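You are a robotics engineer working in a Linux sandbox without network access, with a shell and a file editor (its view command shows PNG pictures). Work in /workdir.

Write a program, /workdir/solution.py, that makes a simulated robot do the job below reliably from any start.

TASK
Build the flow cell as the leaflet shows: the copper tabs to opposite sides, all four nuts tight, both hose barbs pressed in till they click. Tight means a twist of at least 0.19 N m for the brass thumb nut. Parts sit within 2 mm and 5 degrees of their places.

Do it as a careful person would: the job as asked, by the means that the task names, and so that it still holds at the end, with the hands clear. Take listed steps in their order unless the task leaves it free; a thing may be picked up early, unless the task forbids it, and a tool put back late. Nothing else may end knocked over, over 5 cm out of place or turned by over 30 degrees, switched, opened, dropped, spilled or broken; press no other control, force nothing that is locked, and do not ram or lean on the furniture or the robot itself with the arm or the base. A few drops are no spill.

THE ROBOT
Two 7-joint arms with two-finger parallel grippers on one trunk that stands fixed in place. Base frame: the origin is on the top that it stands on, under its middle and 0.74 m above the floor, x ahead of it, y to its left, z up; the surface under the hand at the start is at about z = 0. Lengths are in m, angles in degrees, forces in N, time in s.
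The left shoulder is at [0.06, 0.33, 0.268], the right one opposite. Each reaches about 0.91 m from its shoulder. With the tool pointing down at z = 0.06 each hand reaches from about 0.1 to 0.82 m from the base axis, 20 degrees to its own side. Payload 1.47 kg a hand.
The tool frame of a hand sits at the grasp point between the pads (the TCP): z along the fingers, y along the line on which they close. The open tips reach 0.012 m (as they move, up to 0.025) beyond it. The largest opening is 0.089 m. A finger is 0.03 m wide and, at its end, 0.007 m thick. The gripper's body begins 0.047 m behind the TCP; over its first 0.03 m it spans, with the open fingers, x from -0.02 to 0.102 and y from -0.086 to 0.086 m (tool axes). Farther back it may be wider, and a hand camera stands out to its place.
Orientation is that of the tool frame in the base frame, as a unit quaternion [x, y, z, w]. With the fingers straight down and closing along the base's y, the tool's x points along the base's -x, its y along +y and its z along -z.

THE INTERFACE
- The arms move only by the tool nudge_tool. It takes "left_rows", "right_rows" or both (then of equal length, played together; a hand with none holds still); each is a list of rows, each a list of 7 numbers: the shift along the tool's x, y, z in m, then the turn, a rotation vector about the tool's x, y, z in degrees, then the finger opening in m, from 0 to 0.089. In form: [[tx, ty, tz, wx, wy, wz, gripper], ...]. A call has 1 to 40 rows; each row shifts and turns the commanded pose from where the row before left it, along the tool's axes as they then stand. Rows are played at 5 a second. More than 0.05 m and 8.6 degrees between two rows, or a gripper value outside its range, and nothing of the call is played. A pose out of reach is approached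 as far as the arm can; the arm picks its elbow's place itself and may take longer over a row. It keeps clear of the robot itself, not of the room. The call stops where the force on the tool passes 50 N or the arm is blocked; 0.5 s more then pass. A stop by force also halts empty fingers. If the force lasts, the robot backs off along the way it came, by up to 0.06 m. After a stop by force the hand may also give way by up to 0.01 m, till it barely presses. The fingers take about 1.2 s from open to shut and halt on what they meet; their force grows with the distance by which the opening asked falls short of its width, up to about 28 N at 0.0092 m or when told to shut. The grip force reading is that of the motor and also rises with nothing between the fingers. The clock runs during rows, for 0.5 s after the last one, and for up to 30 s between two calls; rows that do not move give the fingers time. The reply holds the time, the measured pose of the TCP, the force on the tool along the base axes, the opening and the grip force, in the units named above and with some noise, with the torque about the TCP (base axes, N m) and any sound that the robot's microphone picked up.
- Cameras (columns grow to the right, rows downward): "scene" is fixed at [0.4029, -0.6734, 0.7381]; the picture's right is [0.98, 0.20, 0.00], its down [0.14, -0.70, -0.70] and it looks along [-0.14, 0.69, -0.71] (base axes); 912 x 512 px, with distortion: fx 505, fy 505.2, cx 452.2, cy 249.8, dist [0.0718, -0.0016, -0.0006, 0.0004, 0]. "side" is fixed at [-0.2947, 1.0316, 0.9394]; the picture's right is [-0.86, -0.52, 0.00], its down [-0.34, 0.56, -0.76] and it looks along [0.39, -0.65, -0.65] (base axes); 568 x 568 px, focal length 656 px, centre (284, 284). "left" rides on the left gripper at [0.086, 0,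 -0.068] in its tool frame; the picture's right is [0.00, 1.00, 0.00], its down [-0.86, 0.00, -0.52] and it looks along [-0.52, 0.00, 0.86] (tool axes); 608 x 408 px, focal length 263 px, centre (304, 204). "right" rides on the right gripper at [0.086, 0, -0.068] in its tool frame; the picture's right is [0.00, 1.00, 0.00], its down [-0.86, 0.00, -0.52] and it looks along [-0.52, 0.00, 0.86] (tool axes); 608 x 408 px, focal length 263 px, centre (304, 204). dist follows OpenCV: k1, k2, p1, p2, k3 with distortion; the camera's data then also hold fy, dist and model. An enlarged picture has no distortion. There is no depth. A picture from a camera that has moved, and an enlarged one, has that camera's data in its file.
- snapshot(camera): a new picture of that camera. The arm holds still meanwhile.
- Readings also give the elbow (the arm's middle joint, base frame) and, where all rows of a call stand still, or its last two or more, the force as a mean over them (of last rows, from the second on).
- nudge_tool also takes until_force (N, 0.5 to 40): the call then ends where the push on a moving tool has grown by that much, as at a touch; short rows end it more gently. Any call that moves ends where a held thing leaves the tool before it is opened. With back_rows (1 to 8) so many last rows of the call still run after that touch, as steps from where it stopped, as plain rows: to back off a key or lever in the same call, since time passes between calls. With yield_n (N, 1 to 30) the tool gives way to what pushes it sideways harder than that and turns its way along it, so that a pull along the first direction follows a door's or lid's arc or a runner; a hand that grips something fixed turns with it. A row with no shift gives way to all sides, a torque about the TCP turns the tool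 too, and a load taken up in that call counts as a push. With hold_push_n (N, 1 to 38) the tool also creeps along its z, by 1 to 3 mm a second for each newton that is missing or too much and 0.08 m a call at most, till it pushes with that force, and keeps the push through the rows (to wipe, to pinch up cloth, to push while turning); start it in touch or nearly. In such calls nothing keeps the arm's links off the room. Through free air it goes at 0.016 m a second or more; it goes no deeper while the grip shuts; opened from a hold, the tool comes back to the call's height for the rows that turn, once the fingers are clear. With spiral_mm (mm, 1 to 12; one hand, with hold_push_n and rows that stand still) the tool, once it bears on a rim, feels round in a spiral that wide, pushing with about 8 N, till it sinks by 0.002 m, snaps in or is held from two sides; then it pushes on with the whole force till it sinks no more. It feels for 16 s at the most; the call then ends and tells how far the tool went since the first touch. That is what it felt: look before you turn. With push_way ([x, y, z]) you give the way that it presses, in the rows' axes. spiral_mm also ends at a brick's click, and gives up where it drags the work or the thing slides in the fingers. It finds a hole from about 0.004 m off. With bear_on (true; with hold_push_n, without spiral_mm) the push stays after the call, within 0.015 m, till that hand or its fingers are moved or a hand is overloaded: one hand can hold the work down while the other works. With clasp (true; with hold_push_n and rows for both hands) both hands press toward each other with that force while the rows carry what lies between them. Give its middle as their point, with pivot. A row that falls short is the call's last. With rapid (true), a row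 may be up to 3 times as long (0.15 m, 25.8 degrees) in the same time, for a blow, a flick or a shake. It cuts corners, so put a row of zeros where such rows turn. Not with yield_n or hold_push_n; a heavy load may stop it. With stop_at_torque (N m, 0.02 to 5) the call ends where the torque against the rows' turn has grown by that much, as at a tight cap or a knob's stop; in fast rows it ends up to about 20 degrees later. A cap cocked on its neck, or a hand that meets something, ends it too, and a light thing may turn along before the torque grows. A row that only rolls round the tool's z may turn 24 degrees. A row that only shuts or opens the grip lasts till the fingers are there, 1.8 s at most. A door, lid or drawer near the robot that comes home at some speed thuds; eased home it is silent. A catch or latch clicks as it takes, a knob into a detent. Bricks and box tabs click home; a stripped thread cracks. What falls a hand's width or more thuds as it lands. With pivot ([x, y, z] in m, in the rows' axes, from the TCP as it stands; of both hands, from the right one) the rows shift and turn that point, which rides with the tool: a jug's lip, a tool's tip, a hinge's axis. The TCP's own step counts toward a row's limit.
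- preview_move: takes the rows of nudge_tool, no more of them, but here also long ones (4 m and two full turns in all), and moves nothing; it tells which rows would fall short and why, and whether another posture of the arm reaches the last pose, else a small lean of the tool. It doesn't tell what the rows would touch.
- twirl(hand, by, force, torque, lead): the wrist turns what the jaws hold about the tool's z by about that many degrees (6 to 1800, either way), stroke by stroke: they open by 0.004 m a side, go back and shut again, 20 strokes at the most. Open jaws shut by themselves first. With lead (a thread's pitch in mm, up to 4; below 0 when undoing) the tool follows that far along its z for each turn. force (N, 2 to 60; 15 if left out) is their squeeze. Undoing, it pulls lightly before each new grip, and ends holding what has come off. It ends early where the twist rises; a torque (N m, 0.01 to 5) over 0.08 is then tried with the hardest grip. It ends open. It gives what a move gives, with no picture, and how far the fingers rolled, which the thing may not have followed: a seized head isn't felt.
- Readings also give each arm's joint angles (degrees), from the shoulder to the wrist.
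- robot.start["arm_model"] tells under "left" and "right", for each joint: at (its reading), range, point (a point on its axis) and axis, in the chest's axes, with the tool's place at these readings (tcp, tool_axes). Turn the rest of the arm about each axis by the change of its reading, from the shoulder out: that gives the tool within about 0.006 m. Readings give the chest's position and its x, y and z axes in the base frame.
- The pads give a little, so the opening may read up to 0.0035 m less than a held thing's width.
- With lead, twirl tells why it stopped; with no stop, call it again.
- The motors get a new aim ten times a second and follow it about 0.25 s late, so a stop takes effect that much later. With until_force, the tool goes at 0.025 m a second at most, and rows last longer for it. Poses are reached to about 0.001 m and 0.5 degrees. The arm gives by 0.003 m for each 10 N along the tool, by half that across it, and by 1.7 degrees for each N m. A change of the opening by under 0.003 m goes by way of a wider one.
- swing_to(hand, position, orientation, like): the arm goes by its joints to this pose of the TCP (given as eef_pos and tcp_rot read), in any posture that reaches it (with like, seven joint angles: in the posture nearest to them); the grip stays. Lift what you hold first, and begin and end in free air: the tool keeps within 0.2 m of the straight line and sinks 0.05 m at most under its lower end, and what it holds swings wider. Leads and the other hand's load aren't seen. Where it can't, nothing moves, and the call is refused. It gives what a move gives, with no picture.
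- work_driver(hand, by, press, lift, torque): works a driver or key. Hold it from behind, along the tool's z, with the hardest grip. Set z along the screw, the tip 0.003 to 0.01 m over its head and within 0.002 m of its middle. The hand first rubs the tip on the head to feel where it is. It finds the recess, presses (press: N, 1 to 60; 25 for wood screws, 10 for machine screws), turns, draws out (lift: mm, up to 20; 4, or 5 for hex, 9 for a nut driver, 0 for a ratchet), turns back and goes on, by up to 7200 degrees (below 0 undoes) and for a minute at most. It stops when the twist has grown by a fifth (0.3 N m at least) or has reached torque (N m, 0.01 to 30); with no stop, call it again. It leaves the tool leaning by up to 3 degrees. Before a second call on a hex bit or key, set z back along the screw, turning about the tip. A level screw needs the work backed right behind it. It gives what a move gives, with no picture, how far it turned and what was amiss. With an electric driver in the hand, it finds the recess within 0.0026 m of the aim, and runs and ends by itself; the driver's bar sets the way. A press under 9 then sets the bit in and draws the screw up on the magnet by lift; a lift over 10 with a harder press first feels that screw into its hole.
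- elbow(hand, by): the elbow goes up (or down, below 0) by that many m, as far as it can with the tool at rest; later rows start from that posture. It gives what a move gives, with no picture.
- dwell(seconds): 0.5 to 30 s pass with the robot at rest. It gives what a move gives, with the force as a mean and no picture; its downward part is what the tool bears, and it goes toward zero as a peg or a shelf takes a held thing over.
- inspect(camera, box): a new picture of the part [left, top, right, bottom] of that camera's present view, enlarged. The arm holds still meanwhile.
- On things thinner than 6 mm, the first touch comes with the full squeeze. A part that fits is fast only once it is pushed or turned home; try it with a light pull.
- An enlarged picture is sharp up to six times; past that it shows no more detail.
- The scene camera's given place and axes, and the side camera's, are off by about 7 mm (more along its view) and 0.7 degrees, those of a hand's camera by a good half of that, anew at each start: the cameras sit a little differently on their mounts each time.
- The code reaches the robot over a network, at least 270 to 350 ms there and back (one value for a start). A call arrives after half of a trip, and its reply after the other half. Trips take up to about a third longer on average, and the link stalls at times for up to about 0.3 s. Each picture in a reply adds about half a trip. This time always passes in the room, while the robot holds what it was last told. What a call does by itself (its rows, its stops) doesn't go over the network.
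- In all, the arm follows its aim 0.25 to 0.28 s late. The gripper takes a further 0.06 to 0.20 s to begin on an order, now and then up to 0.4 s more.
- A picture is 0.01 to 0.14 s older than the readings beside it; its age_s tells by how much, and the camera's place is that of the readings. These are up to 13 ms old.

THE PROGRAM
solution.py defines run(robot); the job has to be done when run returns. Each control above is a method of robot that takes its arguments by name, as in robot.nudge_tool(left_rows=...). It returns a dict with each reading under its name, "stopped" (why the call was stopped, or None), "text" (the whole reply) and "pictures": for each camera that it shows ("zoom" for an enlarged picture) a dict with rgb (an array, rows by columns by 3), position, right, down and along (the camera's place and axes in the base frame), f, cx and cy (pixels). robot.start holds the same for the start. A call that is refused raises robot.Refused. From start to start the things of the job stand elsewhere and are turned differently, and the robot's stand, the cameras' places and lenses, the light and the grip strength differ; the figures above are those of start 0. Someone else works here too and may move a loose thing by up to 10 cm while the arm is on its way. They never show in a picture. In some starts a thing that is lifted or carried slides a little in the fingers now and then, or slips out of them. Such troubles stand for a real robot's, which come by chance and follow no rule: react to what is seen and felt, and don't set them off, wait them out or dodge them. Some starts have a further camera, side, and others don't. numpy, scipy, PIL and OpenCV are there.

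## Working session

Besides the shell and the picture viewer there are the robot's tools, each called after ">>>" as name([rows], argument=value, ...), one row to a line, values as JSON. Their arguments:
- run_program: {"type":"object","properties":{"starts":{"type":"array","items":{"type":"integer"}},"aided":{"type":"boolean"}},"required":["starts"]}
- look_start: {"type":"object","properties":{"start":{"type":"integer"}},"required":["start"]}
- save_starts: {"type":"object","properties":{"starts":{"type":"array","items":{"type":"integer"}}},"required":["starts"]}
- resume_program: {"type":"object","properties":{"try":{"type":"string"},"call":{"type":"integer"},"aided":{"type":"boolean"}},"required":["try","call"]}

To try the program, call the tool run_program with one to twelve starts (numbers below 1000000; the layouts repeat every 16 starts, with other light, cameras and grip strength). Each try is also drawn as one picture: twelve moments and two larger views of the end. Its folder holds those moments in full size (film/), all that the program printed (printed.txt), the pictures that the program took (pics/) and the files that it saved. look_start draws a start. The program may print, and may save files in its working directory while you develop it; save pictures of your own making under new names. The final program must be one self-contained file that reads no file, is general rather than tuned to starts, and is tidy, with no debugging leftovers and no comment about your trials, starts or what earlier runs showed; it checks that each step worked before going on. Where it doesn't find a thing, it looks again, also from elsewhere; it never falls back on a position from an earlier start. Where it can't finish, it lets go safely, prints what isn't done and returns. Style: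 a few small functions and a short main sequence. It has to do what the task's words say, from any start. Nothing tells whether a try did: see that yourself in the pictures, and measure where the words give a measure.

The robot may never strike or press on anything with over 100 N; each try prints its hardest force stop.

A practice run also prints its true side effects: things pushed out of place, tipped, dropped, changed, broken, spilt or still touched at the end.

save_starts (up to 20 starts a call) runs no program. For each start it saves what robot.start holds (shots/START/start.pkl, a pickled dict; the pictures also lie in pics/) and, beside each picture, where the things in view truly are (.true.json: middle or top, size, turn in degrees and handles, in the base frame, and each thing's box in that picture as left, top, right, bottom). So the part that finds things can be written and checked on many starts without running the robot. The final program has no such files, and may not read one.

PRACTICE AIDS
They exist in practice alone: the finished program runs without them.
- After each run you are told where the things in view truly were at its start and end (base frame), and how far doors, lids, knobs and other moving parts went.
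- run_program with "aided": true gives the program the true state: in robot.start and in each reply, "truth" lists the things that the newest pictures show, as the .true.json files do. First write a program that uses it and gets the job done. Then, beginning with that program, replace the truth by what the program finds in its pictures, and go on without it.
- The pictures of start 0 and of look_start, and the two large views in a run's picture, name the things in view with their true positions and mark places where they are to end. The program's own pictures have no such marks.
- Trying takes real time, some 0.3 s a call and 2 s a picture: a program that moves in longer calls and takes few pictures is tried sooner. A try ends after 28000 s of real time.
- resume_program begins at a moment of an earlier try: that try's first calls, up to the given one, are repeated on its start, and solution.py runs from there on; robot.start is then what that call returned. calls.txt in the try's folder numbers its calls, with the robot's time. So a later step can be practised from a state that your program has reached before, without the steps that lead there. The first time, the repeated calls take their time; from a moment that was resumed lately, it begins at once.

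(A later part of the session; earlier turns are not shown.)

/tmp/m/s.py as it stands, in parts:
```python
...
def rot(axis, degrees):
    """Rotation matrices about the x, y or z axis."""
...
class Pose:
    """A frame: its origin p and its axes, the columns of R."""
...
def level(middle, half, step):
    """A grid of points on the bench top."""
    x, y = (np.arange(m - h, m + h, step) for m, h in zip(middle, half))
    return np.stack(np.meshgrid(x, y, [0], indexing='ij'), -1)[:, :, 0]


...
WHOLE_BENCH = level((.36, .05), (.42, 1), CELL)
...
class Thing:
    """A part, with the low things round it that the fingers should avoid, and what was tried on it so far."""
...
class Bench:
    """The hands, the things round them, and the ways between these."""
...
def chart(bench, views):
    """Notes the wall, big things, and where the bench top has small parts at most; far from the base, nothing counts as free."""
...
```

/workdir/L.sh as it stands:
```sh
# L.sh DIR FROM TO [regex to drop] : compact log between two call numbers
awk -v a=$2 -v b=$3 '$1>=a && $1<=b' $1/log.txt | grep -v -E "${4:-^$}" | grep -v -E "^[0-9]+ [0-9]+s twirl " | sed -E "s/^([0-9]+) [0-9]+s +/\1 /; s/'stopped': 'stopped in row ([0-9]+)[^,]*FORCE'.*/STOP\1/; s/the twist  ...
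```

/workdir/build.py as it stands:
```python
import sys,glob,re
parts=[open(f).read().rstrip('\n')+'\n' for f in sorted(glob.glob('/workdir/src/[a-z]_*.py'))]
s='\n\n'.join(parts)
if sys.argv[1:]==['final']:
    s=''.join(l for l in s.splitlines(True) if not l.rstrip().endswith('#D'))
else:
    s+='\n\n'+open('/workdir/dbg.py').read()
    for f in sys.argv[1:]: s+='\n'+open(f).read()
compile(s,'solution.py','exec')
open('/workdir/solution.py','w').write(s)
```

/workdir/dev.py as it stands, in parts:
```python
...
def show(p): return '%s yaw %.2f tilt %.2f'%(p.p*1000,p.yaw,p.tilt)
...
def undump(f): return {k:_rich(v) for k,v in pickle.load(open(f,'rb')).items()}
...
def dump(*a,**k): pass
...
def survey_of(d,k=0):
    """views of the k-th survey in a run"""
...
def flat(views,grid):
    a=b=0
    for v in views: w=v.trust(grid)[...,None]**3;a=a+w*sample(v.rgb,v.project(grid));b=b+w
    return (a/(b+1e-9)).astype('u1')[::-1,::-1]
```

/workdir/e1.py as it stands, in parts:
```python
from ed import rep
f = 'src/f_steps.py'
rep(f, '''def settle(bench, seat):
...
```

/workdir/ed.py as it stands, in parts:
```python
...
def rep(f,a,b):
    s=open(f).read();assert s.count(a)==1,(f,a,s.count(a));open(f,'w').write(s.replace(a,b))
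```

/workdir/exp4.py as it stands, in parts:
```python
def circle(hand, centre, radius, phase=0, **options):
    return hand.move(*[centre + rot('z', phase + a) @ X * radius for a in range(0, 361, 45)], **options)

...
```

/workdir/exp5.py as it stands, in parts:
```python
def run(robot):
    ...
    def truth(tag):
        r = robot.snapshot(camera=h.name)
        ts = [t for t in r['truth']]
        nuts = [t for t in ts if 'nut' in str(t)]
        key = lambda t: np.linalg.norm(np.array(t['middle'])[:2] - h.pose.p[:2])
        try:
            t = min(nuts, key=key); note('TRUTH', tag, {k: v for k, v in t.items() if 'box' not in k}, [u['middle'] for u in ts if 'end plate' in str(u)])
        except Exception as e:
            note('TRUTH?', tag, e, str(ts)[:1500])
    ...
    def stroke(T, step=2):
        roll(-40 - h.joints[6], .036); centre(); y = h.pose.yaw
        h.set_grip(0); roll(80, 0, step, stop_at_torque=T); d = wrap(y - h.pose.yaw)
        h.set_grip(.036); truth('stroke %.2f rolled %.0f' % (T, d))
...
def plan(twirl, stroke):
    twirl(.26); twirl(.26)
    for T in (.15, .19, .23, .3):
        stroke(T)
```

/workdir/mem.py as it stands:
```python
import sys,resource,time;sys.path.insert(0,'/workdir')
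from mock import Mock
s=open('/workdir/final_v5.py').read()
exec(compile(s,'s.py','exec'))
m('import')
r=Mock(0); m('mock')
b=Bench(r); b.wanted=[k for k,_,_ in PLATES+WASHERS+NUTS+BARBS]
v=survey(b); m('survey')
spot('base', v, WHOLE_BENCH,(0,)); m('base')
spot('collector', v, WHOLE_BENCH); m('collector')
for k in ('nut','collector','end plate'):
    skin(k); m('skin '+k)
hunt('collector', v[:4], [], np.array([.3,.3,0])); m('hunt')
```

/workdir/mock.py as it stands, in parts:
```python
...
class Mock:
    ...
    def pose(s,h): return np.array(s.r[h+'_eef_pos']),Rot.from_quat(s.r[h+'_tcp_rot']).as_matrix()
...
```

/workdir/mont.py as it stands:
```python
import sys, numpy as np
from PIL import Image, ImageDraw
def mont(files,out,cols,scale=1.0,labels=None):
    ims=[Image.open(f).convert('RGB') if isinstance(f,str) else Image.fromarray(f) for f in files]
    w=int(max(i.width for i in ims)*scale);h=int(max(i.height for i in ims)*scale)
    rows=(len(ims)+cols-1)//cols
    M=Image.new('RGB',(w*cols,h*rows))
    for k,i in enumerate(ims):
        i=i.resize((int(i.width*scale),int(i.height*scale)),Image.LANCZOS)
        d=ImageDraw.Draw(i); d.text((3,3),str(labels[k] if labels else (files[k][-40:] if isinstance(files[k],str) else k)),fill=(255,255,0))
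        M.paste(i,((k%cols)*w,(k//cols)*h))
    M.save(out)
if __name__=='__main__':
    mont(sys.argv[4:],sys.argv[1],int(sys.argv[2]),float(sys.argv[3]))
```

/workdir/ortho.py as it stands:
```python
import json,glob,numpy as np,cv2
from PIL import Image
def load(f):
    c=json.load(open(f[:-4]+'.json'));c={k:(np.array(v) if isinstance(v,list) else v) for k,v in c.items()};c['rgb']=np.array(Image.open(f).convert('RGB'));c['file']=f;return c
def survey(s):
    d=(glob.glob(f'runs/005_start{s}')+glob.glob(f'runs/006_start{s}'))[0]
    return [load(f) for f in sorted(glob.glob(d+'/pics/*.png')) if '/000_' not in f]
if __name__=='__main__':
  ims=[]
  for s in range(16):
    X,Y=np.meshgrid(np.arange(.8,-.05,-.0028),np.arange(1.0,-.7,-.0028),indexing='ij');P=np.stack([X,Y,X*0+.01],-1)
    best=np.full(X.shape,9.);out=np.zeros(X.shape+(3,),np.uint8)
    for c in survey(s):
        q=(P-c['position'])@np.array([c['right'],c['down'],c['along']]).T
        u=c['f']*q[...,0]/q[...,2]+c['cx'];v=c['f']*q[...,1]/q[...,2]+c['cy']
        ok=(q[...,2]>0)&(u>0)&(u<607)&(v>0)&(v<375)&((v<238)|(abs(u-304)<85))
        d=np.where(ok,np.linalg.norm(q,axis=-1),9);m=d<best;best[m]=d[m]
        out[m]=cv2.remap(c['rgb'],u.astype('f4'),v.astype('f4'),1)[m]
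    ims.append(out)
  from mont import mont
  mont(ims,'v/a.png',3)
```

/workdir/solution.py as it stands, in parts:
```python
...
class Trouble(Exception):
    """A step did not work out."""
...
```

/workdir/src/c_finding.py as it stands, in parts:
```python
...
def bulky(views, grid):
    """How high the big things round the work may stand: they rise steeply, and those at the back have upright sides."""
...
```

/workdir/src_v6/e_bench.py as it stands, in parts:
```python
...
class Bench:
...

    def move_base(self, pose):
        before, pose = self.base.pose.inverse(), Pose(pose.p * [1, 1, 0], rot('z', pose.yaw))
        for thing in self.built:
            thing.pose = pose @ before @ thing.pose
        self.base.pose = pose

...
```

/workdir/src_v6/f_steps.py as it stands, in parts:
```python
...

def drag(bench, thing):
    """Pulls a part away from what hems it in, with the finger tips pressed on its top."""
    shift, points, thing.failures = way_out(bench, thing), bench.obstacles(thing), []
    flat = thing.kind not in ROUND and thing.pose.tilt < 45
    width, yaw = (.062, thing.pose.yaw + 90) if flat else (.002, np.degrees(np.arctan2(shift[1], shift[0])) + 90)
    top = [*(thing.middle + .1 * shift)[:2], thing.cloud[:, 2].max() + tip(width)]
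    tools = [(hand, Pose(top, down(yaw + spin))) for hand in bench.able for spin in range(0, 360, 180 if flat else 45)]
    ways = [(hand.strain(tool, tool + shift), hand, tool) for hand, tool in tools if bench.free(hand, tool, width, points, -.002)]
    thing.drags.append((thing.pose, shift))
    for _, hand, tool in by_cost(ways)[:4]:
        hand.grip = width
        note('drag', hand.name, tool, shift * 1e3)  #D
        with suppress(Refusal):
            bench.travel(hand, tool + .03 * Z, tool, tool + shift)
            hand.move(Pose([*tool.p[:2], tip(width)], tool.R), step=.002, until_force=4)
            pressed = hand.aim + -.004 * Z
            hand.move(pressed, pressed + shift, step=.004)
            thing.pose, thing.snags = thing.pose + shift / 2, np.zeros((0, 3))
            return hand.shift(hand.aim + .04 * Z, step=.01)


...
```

```bash
cd /workdir && cat > t30.py <<'EOF'
from dev import *
from mock import Mock
vs=survey_of('runs/031_start89',-1)
b=Bench(Mock(0)); b.able=b.hands; b.base=Thing('base',Pose([.26,.33,0],rot('z',90)))
chart(b,vs)
g=level((.58,.2),(.2,.25),.001); im=flat(vs,g).copy()
H=bulky(vs,WHOLE_BENCH)
for p in b.tall:
    i,j=int((.78-p[0])*1000),int((.45-p[1])*1000)
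    if 0<=i<400 and 0<=j<500: cv2.circle(im,(j,i),1,(255,0,0) if p[2]>.1 else (0,255,0),-1)
cv2.circle(im,(int((.45-.141)*1000),int((.78-.585)*1000)),13,(0,0,255),1)
d=undump('runs/031_start89/d1013_nut.pkl')
pickle.dump((b.tall,b.wall,b.vacant),open('/tmp/t89.pkl','wb'))
cv2.imwrite('/tmp/a0.png',cv2.resize(im,(608,486))[:408,:,::-1])
for i,v in enumerate(d['wide']+d['close'][:1]): cv2.imwrite(f'/tmp/a{i+1}.png',cv2.resize(v.rgb,(608,408))[...,::-1])
G=WHOLE_BENCH[::4,::4];h=H[::4,::4]
m=(abs(G[:,0,0]-.59)<.09);n=(abs(G[0,:,1]-.15)<.09)
print(G[0,n,1][::-1]*100)
for x,r in list(zip(G[m,0,0],h[m][:,n]))[::-1]: print('%.2f'%x,(r[::-1]*100).round().astype(int))
print(b.wall)
EOF
python3 t30.py && python3 mont.py v/a.png 2 1 /tmp/a0.png /tmp/a1.png /tmp/a2.png /tmp/a3.png
```

```text
[24. 23. 22. 21. 20. 19. 18. 17. 16. 15. 14. 13. 12. 11. 10.  9.  8.  7.]
0.67 [28 28 28 28 28 28 28 28 28 28 28  0  0  0  0  0  0  0]
0.66 [28 28 28 28 28 28 28 28 28 28 28  0  0  0  0  0  0  0]
0.65 [28 28 28 28 28 28 28 28 28 28 28  0  0  0  0  0  0  0]
0.64 [28 28 28 28 28 28 28 28 28 28 28  0  0  0  0  0  0  0]
0.63 [28 28 28 28 28 28 28 28 28 28 28  0  0  0  0  0  0  0]
0.62 [28 28 28 28 28 28 28 28 28 28 28  0  0  0  0  0  0  0]
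0.61 [28 28 28 28 28 28 28 28 28 28 28  0  0  0  0  0  0  0]
0.60 [28 28 28 28 28 28 28 28 28 28 28  1  0  0  0  0  0  0]
0.59 [28 28 28 28 28 28 28 28 28 28 28  2  0  0  0  0  0  0]
0.58 [27 27 27 27 27 27 27 27 27 27 27  1  0  0  0  0  0  0]
0.57 [25 25 25 25 25 25 25 25 25 25 25  0  0  0  0  0  0  0]
0.56 [23 23 22 22 22 22 22 22 22 22 22  0  0  0  0  0  0  0]
0.55 [20 20 20 20 20 20 20 20 20 20 20  0  0  0  0  0  0  0]
0.54 [18 18 18 18 17 17 17 17 17 17 17  0  0  0  0  0  0  0]
0.53 [16 16 16 16 15 15 15 15 15 15 15  0  0  0  0  0  0  0]
0.52 [13 13 13 13 13 13 13 13 13 13 13  0  0  0  0  0  0  0]
0.51 [11 11 11 11 11 11 10 10 10 10 10  0  0  0  0  0  0  0]
0.50 [8 8 8 8 9 9 9 8 8 8 8 0 0 0 0 0 0 0]
0.6850000000000007
```

View /workdir/v/a.png

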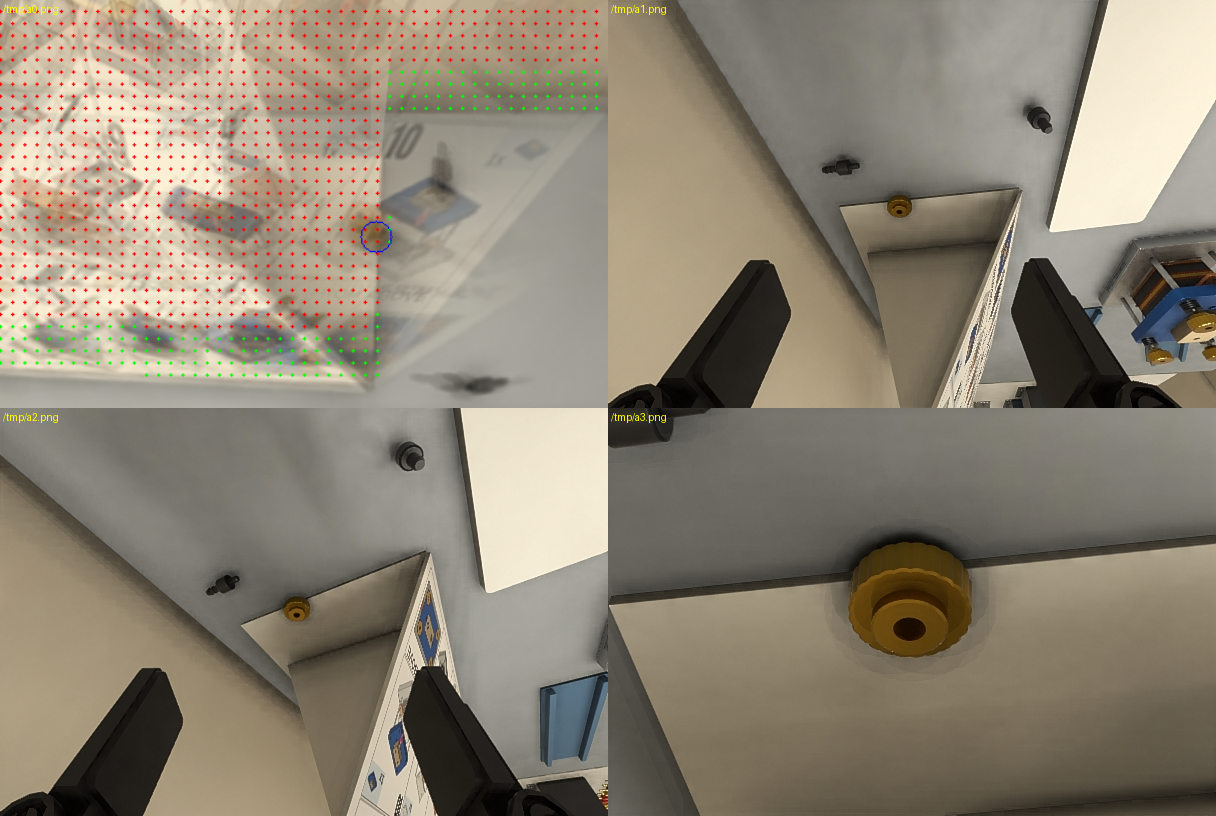

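```bash
cd /workdir && cat > t31.py <<'EOF'
from dev import *
from mock import Mock
b=Bench(Mock(0)); b.able=b.hands; b.base=Thing('base',Pose([.26,.33,0],rot('z',90)))
tall,b.wall,b.vacant=pickle.load(open('/tmp/t89.pkl','rb'))
for p in ([.585,.141,.016],[.55,.155,.016]):
  t=Thing('nut',Pose(p,rot('z',60)@rot('y',178))); b.loose=[t]
  for r in (0,.03,.045,.06):
    b.tall=tall[np.linalg.norm(tall-t.middle,axis=1)>r]
    h,g=b.plan(t,None)
    print(r,h and (h.name,round(g.cost,2),g.width,show(t.pose@g.pose),(t.pose@g.pose).R[:,2]))
EOF
time python3 t31.py
```

```text
0 None
0.03 None
0.045 ('right', np.float64(13.03), np.float64(0.025741234681722697), '[584.8  129.57  28.34] yaw 91.72 tilt 60.01', array([ 0.01,  0.87, -0.5 ]))
0.06 ('right', np.float64(13.03), np.float64(0.025741234681722697), '[584.8  129.57  28.34] yaw 91.72 tilt 60.01', array([ 0.01,  0.87, -0.5 ]))
0 ('right', np.float64(13.83), np.float64(0.025741234681722697), '[549.76 140.1   30.34] yaw 91.72 tilt 60.01', array([ 0.01,  0.87, -0.5 ]))
0.03 ('right', np.float64(13.83), np.float64(0.025741234681722697), '[549.76 140.1   30.34] yaw 91.72 tilt 60.01', array([ 0.01,  0.87, -0.5 ]))
0.045 ('right', np.float64(13.83), np.float64(0.025741234681722697), '[549.76 140.1   30.34] yaw 91.72 tilt 60.01', array([ 0.01,  0.87, -0.5 ]))
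0.06 ('right', np.float64(13.83), np.float64(0.025741234681722697), '[549.76 140.1   30.34] yaw 91.72 tilt 60.01', array([ 0.01,  0.87, -0.5 ]))
real	0m3.145s
user	0m3.332s
sys	0m0.116s
```

```bash
cd /workdir && cat > e3.py <<'EOF'
from ed import rep
rep('src/e_bench.py', '''    def move_base(self, pose):
''', '''    def clear_round(self, thing):
        """Drops the guess that something tall stands right at a part: big things may have open sides."""
        self.tall = self.tall[np.linalg.norm(self.tall - thing.middle, axis=1) > .045]

    def move_base(self, pose):
''')
rep('src/f_steps.py', '''            drag(bench, thing)
        raise Trouble('no hand gets at it where it lies')
''', '''            drag(bench, thing)
        bench.clear_round(thing)
        raise Trouble('no hand gets at it where it lies')
''')
EOF
python3 e3.py && python3 build.py final && cp solution.py final_v7.py && python3 build.py exp5.py && sed -i 's/final_v5/final_v7/' mem.py && (python3 mem.py > /tmp/mem.txt 2>&1 &) ; python3 - <<'EOF'
import json,glob
f=glob.glob('/workdir/runs/*/truth.txt')
print(f[:1]); print(open(f[-1]).readline()[:500] if f else '')
EOF
```

```text
['/workdir/runs/025_start29/truth.txt']
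[6, [{"name": "current collector", "centre": [0.421, 0.834, 0.016], "size": [0.118, 0.052, 0.003], "yaw": -5.0, "tilt": 0, "foot_top_z": [0.014, 0.017]}, {"name": "graphite plate", "centre": [0.631, 0.698, 0.006], "size": [0.088, 0.052, 0.012], "yaw": -86.0, "tilt": 0, "foot_top_z": [0.0, 0.012]}, {"name": "gasket", "centre": [0.392, 0.666, 0.015], "size": [0.088, 0.052, 0.002], "yaw": -5.0, "tilt": 0, "foot_top_z": [0.014, 0.017]}, {"name": "membrane frame", "centre": [0.18, 0.845, 0.016], "siz
```

```bash
cd /workdir && sed -i "s/\['middle'\]/['centre']/g" exp5.py && python3 build.py exp5.py
```

```text
(no output)
```

>>> resume_program(try="031_start69", call=723, aided=true)

```text
start 69: the program ran to its end; ended at 1603 s after 33 calls; force stops 0; side effects: none; picture: runs/032_start69/film.png
truly, at the start (base frame, m): current collector middle [0.421, 0.533, 0.016], turned -3.0 degrees; graphite plate middle [0.42, 0.387, 0.023], turned 91.0 degrees; gasket middle [0.4, 0.36, 0.015], turned -5.0 degrees; membrane frame middle [0.28, 0.58, 0.016], turned -4.0 degrees; gasket middle [0.263, 0.326, 0.015], turned -4.0 degrees; graphite plate middle [0.176, 0.631, 0.006], turned 91.0 degrees; current collector middle [0.416, 0.456, 0.016], turned 3.0 degrees; insulator plate middle [0.274, 0.495, 0.017], turned -4.0 degrees; end plate middle [0.113, 0.142, 0.013], turned 57.0 degrees; spring washer middle [0.217, 0.203, 0.004], turned -112.0 degrees; spring washer middle [0.407, -0.142, 0.015], turned -87.0 degrees; spring washer middle [0.548, -0.064, 0.004], turned 112.0 degrees; spring washer middle [0.31, -0.094, 0.004], turned -117.0 degrees; brass thumb nut middle [0.399, 0.202, 0.007], turned -61.0 degrees; brass thumb nut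 middle [0.421, 0.145, 0.007], turned 66.0 degrees; brass thumb nut middle [0.441, -0.254, 0.007], turned 114.0 degrees
truly, at the end (base frame, m): current collector middle [0.31, 0.195, 0.021], turned 91.0 degrees; graphite plate middle [0.31, 0.181, 0.05], turned 90.0 degrees; gasket middle [0.31, 0.18, 0.036], turned -90.0 degrees; membrane frame middle [0.31, 0.181, 0.039], turned -90.0 degrees; gasket middle [0.31, 0.18, 0.042], turned 90.0 degrees; graphite plate middle [0.31, 0.18, 0.028], turned -90.0 degrees; current collector middle [0.31, 0.166, 0.057], turned -90.0 degrees; insulator plate middle [0.31, 0.18, 0.061], turned -90.0 degrees; end plate middle [0.309, 0.181, 0.077], turned 90.0 degrees; spring washer middle [0.343, 0.129, 0.083], turned 158.0 degrees; spring washer middle [0.277, 0.129, 0.08], turned -111.0 degrees; spring washer middle [0.277, 0.232, 0.078], turned 177.0 degrees; spring washer middle [0.343, 0.232, 0.081], turned 127.0 degrees; brass thumb nut middle [0.343, 0.232, 0.095], turned 141.0 degrees; brass thumb nut middle [0.278, 0.128, 0.095], turned -157.0 degrees; brass thumb nut middle [0.277, 0.232, 0.089], turned 9.0 degrees
```

```bash
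cd /workdir; cat /tmp/mem.txt; grep -E "TRUTH|stop_at|twirl" runs/032_start69/log.txt | sed -E "s/'name': 'brass thumb nut', //; s/'size': [^]]*\], //" | cut -c1-260; grep -A1 stop_at runs/032_start69/log.txt | grep tz
```

```text
import 98 now 92
mock 102 now 102
survey 248 now 230
base 254 now 228
collector 260 now 228
skin nut 260 now 250
skin collector 299 now 250
skin end plate 299 now 250
hunt 333 now 274
3 0s TRUTH start {'centre': [0.277, 0.232, 0.089], 'yaw': 147.0, 'tilt': 0, 'foot_top_z': [0.082, 0.095]} [[0.310 0.181 0.076]]
5 1552s     r twirl 0 {'by': 360, 'lead': 1, 'force': 15, 'torque': 0.26} (277.1 232.1 116.0 y50.9 t0.4) F [ 0.6 -1.7 -0.1] w38.6/0 J  {'stopped': 'the twist at the wrist rose to the torque asked for', 'fingers rolled': 190.0, 'strokes': 5} 
6 1552s TRUTH twirl 0.26 rolled 190 {'centre': [0.277, 0.232, 0.089], 'yaw': 12.0, 'tilt': 0, 'foot_top_z': [0.082, 0.095]} [[0.310 0.181 0.078]]
8 1568s     r twirl 0 {'by': 360, 'lead': 1, 'force': 15, 'torque': 0.26} (277.4 232.5 115.5 y76.9 t0.5) F [0.6 0.1 0. ] w39.0/0 J  {'stopped': 'the twist at the wrist rose to the torque asked for', 'fingers rolled': 27.0, 'strokes': 2} 
9 1568s TRUTH twirl 0.26 rolled 27 {'centre': [0.277, 0.232, 0.089], 'yaw': 13.0, 'tilt': 0, 'foot_top_z': [0.082, 0.095]} [[0.310 0.181 0.078]]
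13 1575s     r nudge 40 {'stop_at_torque': 0.15} (276.8 232.8 115.7 y115.6 t0.2) F [-1.  -0.3 -0.3] w25.5/28 J [44 36 32 91 -22 59 -33] {'stopped': 'stopped in row 3 (right hand): the torque grew by the amount asked', 'stopped in row 3 (right hand)': 'the torq
15 1577s TRUTH stroke 0.15 rolled 3 {'centre': [0.277, 0.232, 0.089], 'yaw': 10.0, 'tilt': 0, 'foot_top_z': [0.082, 0.095]} [[0.309 0.181 0.077]]
19 1584s     r nudge 40 {'stop_at_torque': 0.19} (277.2 231.9 114.8 y113.4 t0.2) F [0.9 0.3 1.1] w25.1/28 J [44 36 32 92 -21 58 -32] {'stopped': 'stopped in row 6 (right hand): the torque grew by the amount asked', 'stopped in row 6 (right hand)': 'the torque 
21 1585s TRUTH stroke 0.19 rolled 8 {'centre': [0.277, 0.232, 0.089], 'yaw': 9.0, 'tilt': 0, 'foot_top_z': [0.082, 0.095]} [[0.309 0.181 0.077]]
25 1592s     r nudge 40 {'stop_at_torque': 0.23} (277.1 232.1 116.2 y112.3 t0.2) F [0.6 0.6 0.8] w25.3/28 J [44 36 32 92 -21 58 -31] {'stopped': 'stopped in row 6 (right hand): the torque grew by the amount asked', 'stopped in row 6 (right hand)': 'the torque 
27 1594s TRUTH stroke 0.23 rolled 9 {'centre': [0.277, 0.232, 0.089], 'yaw': 9.0, 'tilt': 0, 'foot_top_z': [0.082, 0.095]} [[0.309 0.181 0.077]]
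31 1601s     r nudge 40 {'stop_at_torque': 0.3} (276.9 232.0 114.1 y110.9 t0.2) F [0.4 0.2 1.2] w25.2/28 J [44 36 31 92 -21 58 -29] {'stopped': 'stopped in row 7 (right hand): the torque grew by the amount asked', 'stopped in row 7 (right hand)': 'the torque g
33 1602s TRUTH stroke 0.30 rolled 11 {'centre': [0.277, 0.232, 0.089], 'yaw': 9.0, 'tilt': 0, 'foot_top_z': [0.082, 0.095]} [[0.309 0.181 0.077]]
13 1575s tz 0.020
19 1584s tz -0.030
25 1592s tz -0.040
31 1601s tz -0.070
```

```bash
cd /workdir && cat > exp6.py <<'EOF'
def plan(twirl, stroke):
    for T in (.12, .15, .19, .19, .205, .22, .26, .3):
        stroke(T, 3)
EOF
python3 build.py exp5.py exp6.py
```

```text
(no output)
```

>>> resume_program(try="031_start69", call=723, aided=true)

```text
start 69: the program ran to its end; ended at 1592 s after 51 calls; force stops 0; side effects: none; picture: runs/033_start69/film.png
truly, at the start (base frame, m): current collector middle [0.421, 0.533, 0.016], turned -3.0 degrees; graphite plate middle [0.42, 0.387, 0.023], turned 91.0 degrees; gasket middle [0.4, 0.36, 0.015], turned -5.0 degrees; membrane frame middle [0.28, 0.58, 0.016], turned -4.0 degrees; gasket middle [0.263, 0.326, 0.015], turned -4.0 degrees; graphite plate middle [0.176, 0.631, 0.006], turned 91.0 degrees; current collector middle [0.416, 0.456, 0.016], turned 3.0 degrees; insulator plate middle [0.274, 0.495, 0.017], turned -4.0 degrees; end plate middle [0.113, 0.142, 0.013], turned 57.0 degrees; spring washer middle [0.217, 0.203, 0.004], turned -112.0 degrees; spring washer middle [0.407, -0.142, 0.015], turned -87.0 degrees; spring washer middle [0.548, -0.064, 0.004], turned 112.0 degrees; spring washer middle [0.31, -0.094, 0.004], turned -117.0 degrees; brass thumb nut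 middle [0.399, 0.202, 0.007], turned -61.0 degrees; brass thumb nut middle [0.421, 0.145, 0.007], turned 66.0 degrees; brass thumb nut middle [0.441, -0.254, 0.007], turned 114.0 degrees
truly, at the end (base frame, m): current collector middle [0.31, 0.195, 0.021], turned 91.0 degrees; graphite plate middle [0.31, 0.181, 0.049], turned 90.0 degrees; gasket middle [0.31, 0.18, 0.036], turned -90.0 degrees; membrane frame middle [0.31, 0.181, 0.039], turned -90.0 degrees; gasket middle [0.31, 0.18, 0.042], turned 91.0 degrees; graphite plate middle [0.31, 0.18, 0.028], turned -90.0 degrees; current collector middle [0.31, 0.166, 0.057], turned -90.0 degrees; end plate middle [0.309, 0.181, 0.078], turned 90.0 degrees; spring washer middle [0.343, 0.129, 0.084], turned 158.0 degrees; spring washer middle [0.277, 0.129, 0.081], turned -110.0 degrees; spring washer middle [0.276, 0.232, 0.078], turned 177.0 degrees; spring washer middle [0.343, 0.232, 0.081], turned 127.0 degrees; brass thumb nut middle [0.343, 0.232, 0.095], turned 141.0 degrees; brass thumb nut middle [0.278, 0.128, 0.095], turned -157.0 degrees; brass thumb nut middle [0.277, 0.232, 0.089], turned 9.0 degrees; brass thumb nut middle [0.343, 0.129, 0.095], turned -27.0 degrees
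```

```bash
cd /workdir; grep -E "TRUTH|stop_at" runs/033_start69/log.txt | sed -E "s/'name': 'brass thumb nut', //; s/'size': [^]]*\], //; s/\(27.*J \[[^]]*\]//" | cut -c1-130; n=$(grep -m1 "passed its limit" runs/031_start58/log.txt | cut -d' ' -f1); W=170 sh L.sh runs/031_start58 $((n-22)) $((n+8)) mark | sed -E 's/J \[[-0-9 ]*\]//'
```

```text
3 0s TRUTH start {'centre': [0.277, 0.232, 0.089], 'yaw': 147.0, 'tilt': 0, 'foot_top_z': [0.082, 0.095]} [[0.310 0.181 0.076]]
7 1519s     r nudge 27 {'stop_at_torque': 0.12}  {'stopped': 'stopped in row 3 (right hand): the torque grew by the amount asked',
9 1521s TRUTH stroke 0.12 rolled 3 {'centre': [0.277, 0.232, 0.089], 'yaw': 144.0, 'tilt': 0, 'foot_top_z': [0.082, 0.095]} [[0.31
13 1531s     r nudge 27 {'stop_at_torque': 0.15}  {'stopped': 'stopped in row 18 (right hand): the torque grew by the amount asked
15 1532s TRUTH stroke 0.15 rolled 47 {'centre': [0.277, 0.232, 0.089], 'yaw': 96.0, 'tilt': 0, 'foot_top_z': [0.082, 0.095]} [[0.3
19 1545s     r nudge 27 {'stop_at_torque': 0.19}   
21 1547s TRUTH stroke 0.19 rolled 80 {'centre': [0.277, 0.232, 0.089], 'yaw': 26.0, 'tilt': 0, 'foot_top_z': [0.082, 0.095]} [[0.3
25 1557s     r nudge 27 {'stop_at_torque': 0.19}  {'stopped': 'stopped in row 14 (right hand): the torque grew by the amount asked
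27 1559s TRUTH stroke 0.19 rolled 34 {'centre': [0.277, 0.232, 0.089], 'yaw': 10.0, 'tilt': 0, 'foot_top_z': [0.082, 0.095]} [[0.3
31 1566s     r nudge 27 {'stop_at_torque': 0.205}  {'stopped': 'stopped in row 3 (right hand): the torque grew by the amount asked
33 1567s TRUTH stroke 0.20 rolled 6 {'centre': [0.277, 0.232, 0.089], 'yaw': 10.0, 'tilt': 0, 'foot_top_z': [0.082, 0.095]} [[0.30
37 1574s     r nudge 27 {'stop_at_torque': 0.22}  {'stopped': 'stopped in row 5 (right hand): the torque grew by the amount asked'
39 1575s TRUTH stroke 0.22 rolled 9 {'centre': [0.277, 0.232, 0.089], 'yaw': 11.0, 'tilt': 0, 'foot_top_z': [0.082, 0.095]} [[0.31
43 1582s     r nudge 27 {'stop_at_torque': 0.26}  {'stopped': 'stopped in row 5 (right hand): the torque grew by the amount asked'
45 1583s TRUTH stroke 0.26 rolled 10 {'centre': [0.277, 0.232, 0.089], 'yaw': 11.0, 'tilt': 0, 'foot_top_z': [0.082, 0.095]} [[0.3
49 1590s     r nudge 27 {'stop_at_torque': 0.3}  {'stopped': 'stopped in row 5 (right hand): the torque grew by the amount asked',
51 1592s TRUTH stroke 0.30 rolled 11 {'centre': [0.277, 0.232, 0.089], 'yaw': 9.0, 'tilt': 0, 'foot_top_z': [0.082, 0.095]} [[0.30
228 l nudge 14 (159.7 197.4 164.5 y-100.2 t10.8) F [ 0.4 -0.5 -0.1] w89.1/0  
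229 sighted gasket [(173.9 278.3 13.0 y6.0 t0.0) (103.9 270.8 13.0 y6.0 t0.0) (241.4 288.3 13.0 y12.0 t0.0)]
230 measured [[(173.3 277.6 13.1 y5.6 t0.0) 0.909 gasket]]
230 excess inf
230 plan left 3.000 (2.5 -0.0 24.8 y-0.0 t30.0) 0.052 True (175.8 277.8 37.9 y5.6 t30.0)
232 l nudge 17 (214.3 280.3 102.7 y5.9 t30.1) F [0.1 1. 0.4] w62.2/0  
233 hover (174.0 277.6 14.4 y5.5 t0.2) 1.000
234 l nudge 3 (187.5 278.5 58.6 y5.9 t30.1) F [ 0.3 -0.2 0.3] w62.2/0 
235 l nudge 6 {uf4} (178.2 278.6 42.1 y5.9 t30.1) F [ 0. 0.4 -0.4] w62.2/0  
236 l nudge 6 {uf4} (176.3 278.3 38.1 y5.9 t30.1) F [1.2 0.1 0.3] w62.2/0  
236 early 0.414
237 l nudge 2 (176.4 278.2 38.2 y5.9 t30.0) F [-0.1 -0.6 -0.3] w52.3/22 
238 l nudge 4 (175.4 278.4 47.6 y5.9 t30.1) F [ 0.7 0.7 -0.4] w52.3/22 
239 l nudge 2 (192.5 280.2 75.2 y5.9 t30.0) F [ 0. -0.7 0.4] w52.3/22 
241 l nudge 15 (308.0 177.7 137.3 y-90.0 t29.7) F [-0.4 -0.1 0.1] w52.3/22  
242 cell gasket (0.7 2.2 113.1 y-180.0 t4.2) 0.858 world (307.5 180.7 113.1 y-90.1 t4.2) moved 1.101
243 l nudge 5 {uf6} (308.9 175.5 98.4 y-90.6 t33.8) F [ 0.6 0.4 -0.6] w52.3/22  
244 cell gasket (0.4 1.1 74.5 y179.7 t0.3) 0.799 world (308.5 180.4 74.5 y-90.4 t0.3) moved 0.335
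245 l nudge 2 (309.0 175.7 96.3 y-90.6 t33.9) F [-0.1 -0.6 -0.1] w52.3/22 
246 l nudge 10 {uf8} (309.9 175.1 88.2 y-90.0 t33.8) F [ 0.3 -0.5 0.8] w52.3/22  
246 entry (0.0 0.2 64.3 y-179.8 t0.0)
247 l nudge 10 {uf10} (309.8 174.9 72.1 y-90.1 t33.8) F [-0.8 1.1 1.6] w52.3/22  {STOP8
248 l nudge 20 {uf5} (309.9 174.9 72.1 y-90.1 t33.8) F [-1.1 -0.2 0.9] w52.3/22  {STOP4
248 seated (-0.2 -0.0 48.2 y-179.9 t0.1) False
249 l nudge 37 (310.6 174.8 70.9 y-89.9 t32.4) F [ 1.7 -0.6 -0.6] w52.3/22  {'stopped': 'stopped in row 12 (left hand): the force on the tool pas
249 TROUBLE putting in the gasket the left hand was stopped in row 12 (left hand): the force on the tool passed its limit at 50 N (the readings are from after the stop); 
250 l nudge 2 (310.3 175.1 70.8 y-89.8 t32.4) F [ 1.1 -1.3 -0.3] w52.3/22 {'stops so far': '1, the hardest at 50 N'} 
251 l nudge 3 (309.9 175.1 80.9 y-89.9 t32.5) F [0.3 0.2 0.1] w52.3/22 {'stops so far': '1, the hardest at 50 N'} 
252 l nudge 5 (309.9 174.7 137.9 y-89.9 t32.5) F [-0.7 -0.3 -0.5] w52.3/22  {'stops so far': '1, the hardest at 50 N'} 
252 set down inf (284.9 -129.6 27.0 y-0.1 t33.8)
252 set down inf (275.5 -127.9 27.0 y149.9 t33.8)
252 set down inf (282.8 -134.1 27.0 y-60.1 t33.8)
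252 set down 2.797 (281.4 473.2 27.0 y59.9 t30.0)
254 l nudge 22 (280.2 472.6 67.1 y59.9 t30.0) F [-0.3 0.8 0.4] w52.3/21  {'stops so far': '1, the hardest at 50 N'} 
255 l nudge 11 {uf4} (282.7 475.9 29.6 y60.1 t29.9) F [0.2 1.1 2. ] w52.3/22  {'stops so far': '1, the hardest at 50 N'} 
256 l nudge 7 {uf4} (281.3 474.3 27.3 y60.1 t29.9) F [-0.5 -0.9 0.9] w52.3/22  {STOP5
257 l nudge 2 (281.8 474.6 27.2 y60.1 t29.9) F [ 0.5 -0.5 0.6] w59.2/0 {'stops so far': '1, the hardest at 50 N'} 
```

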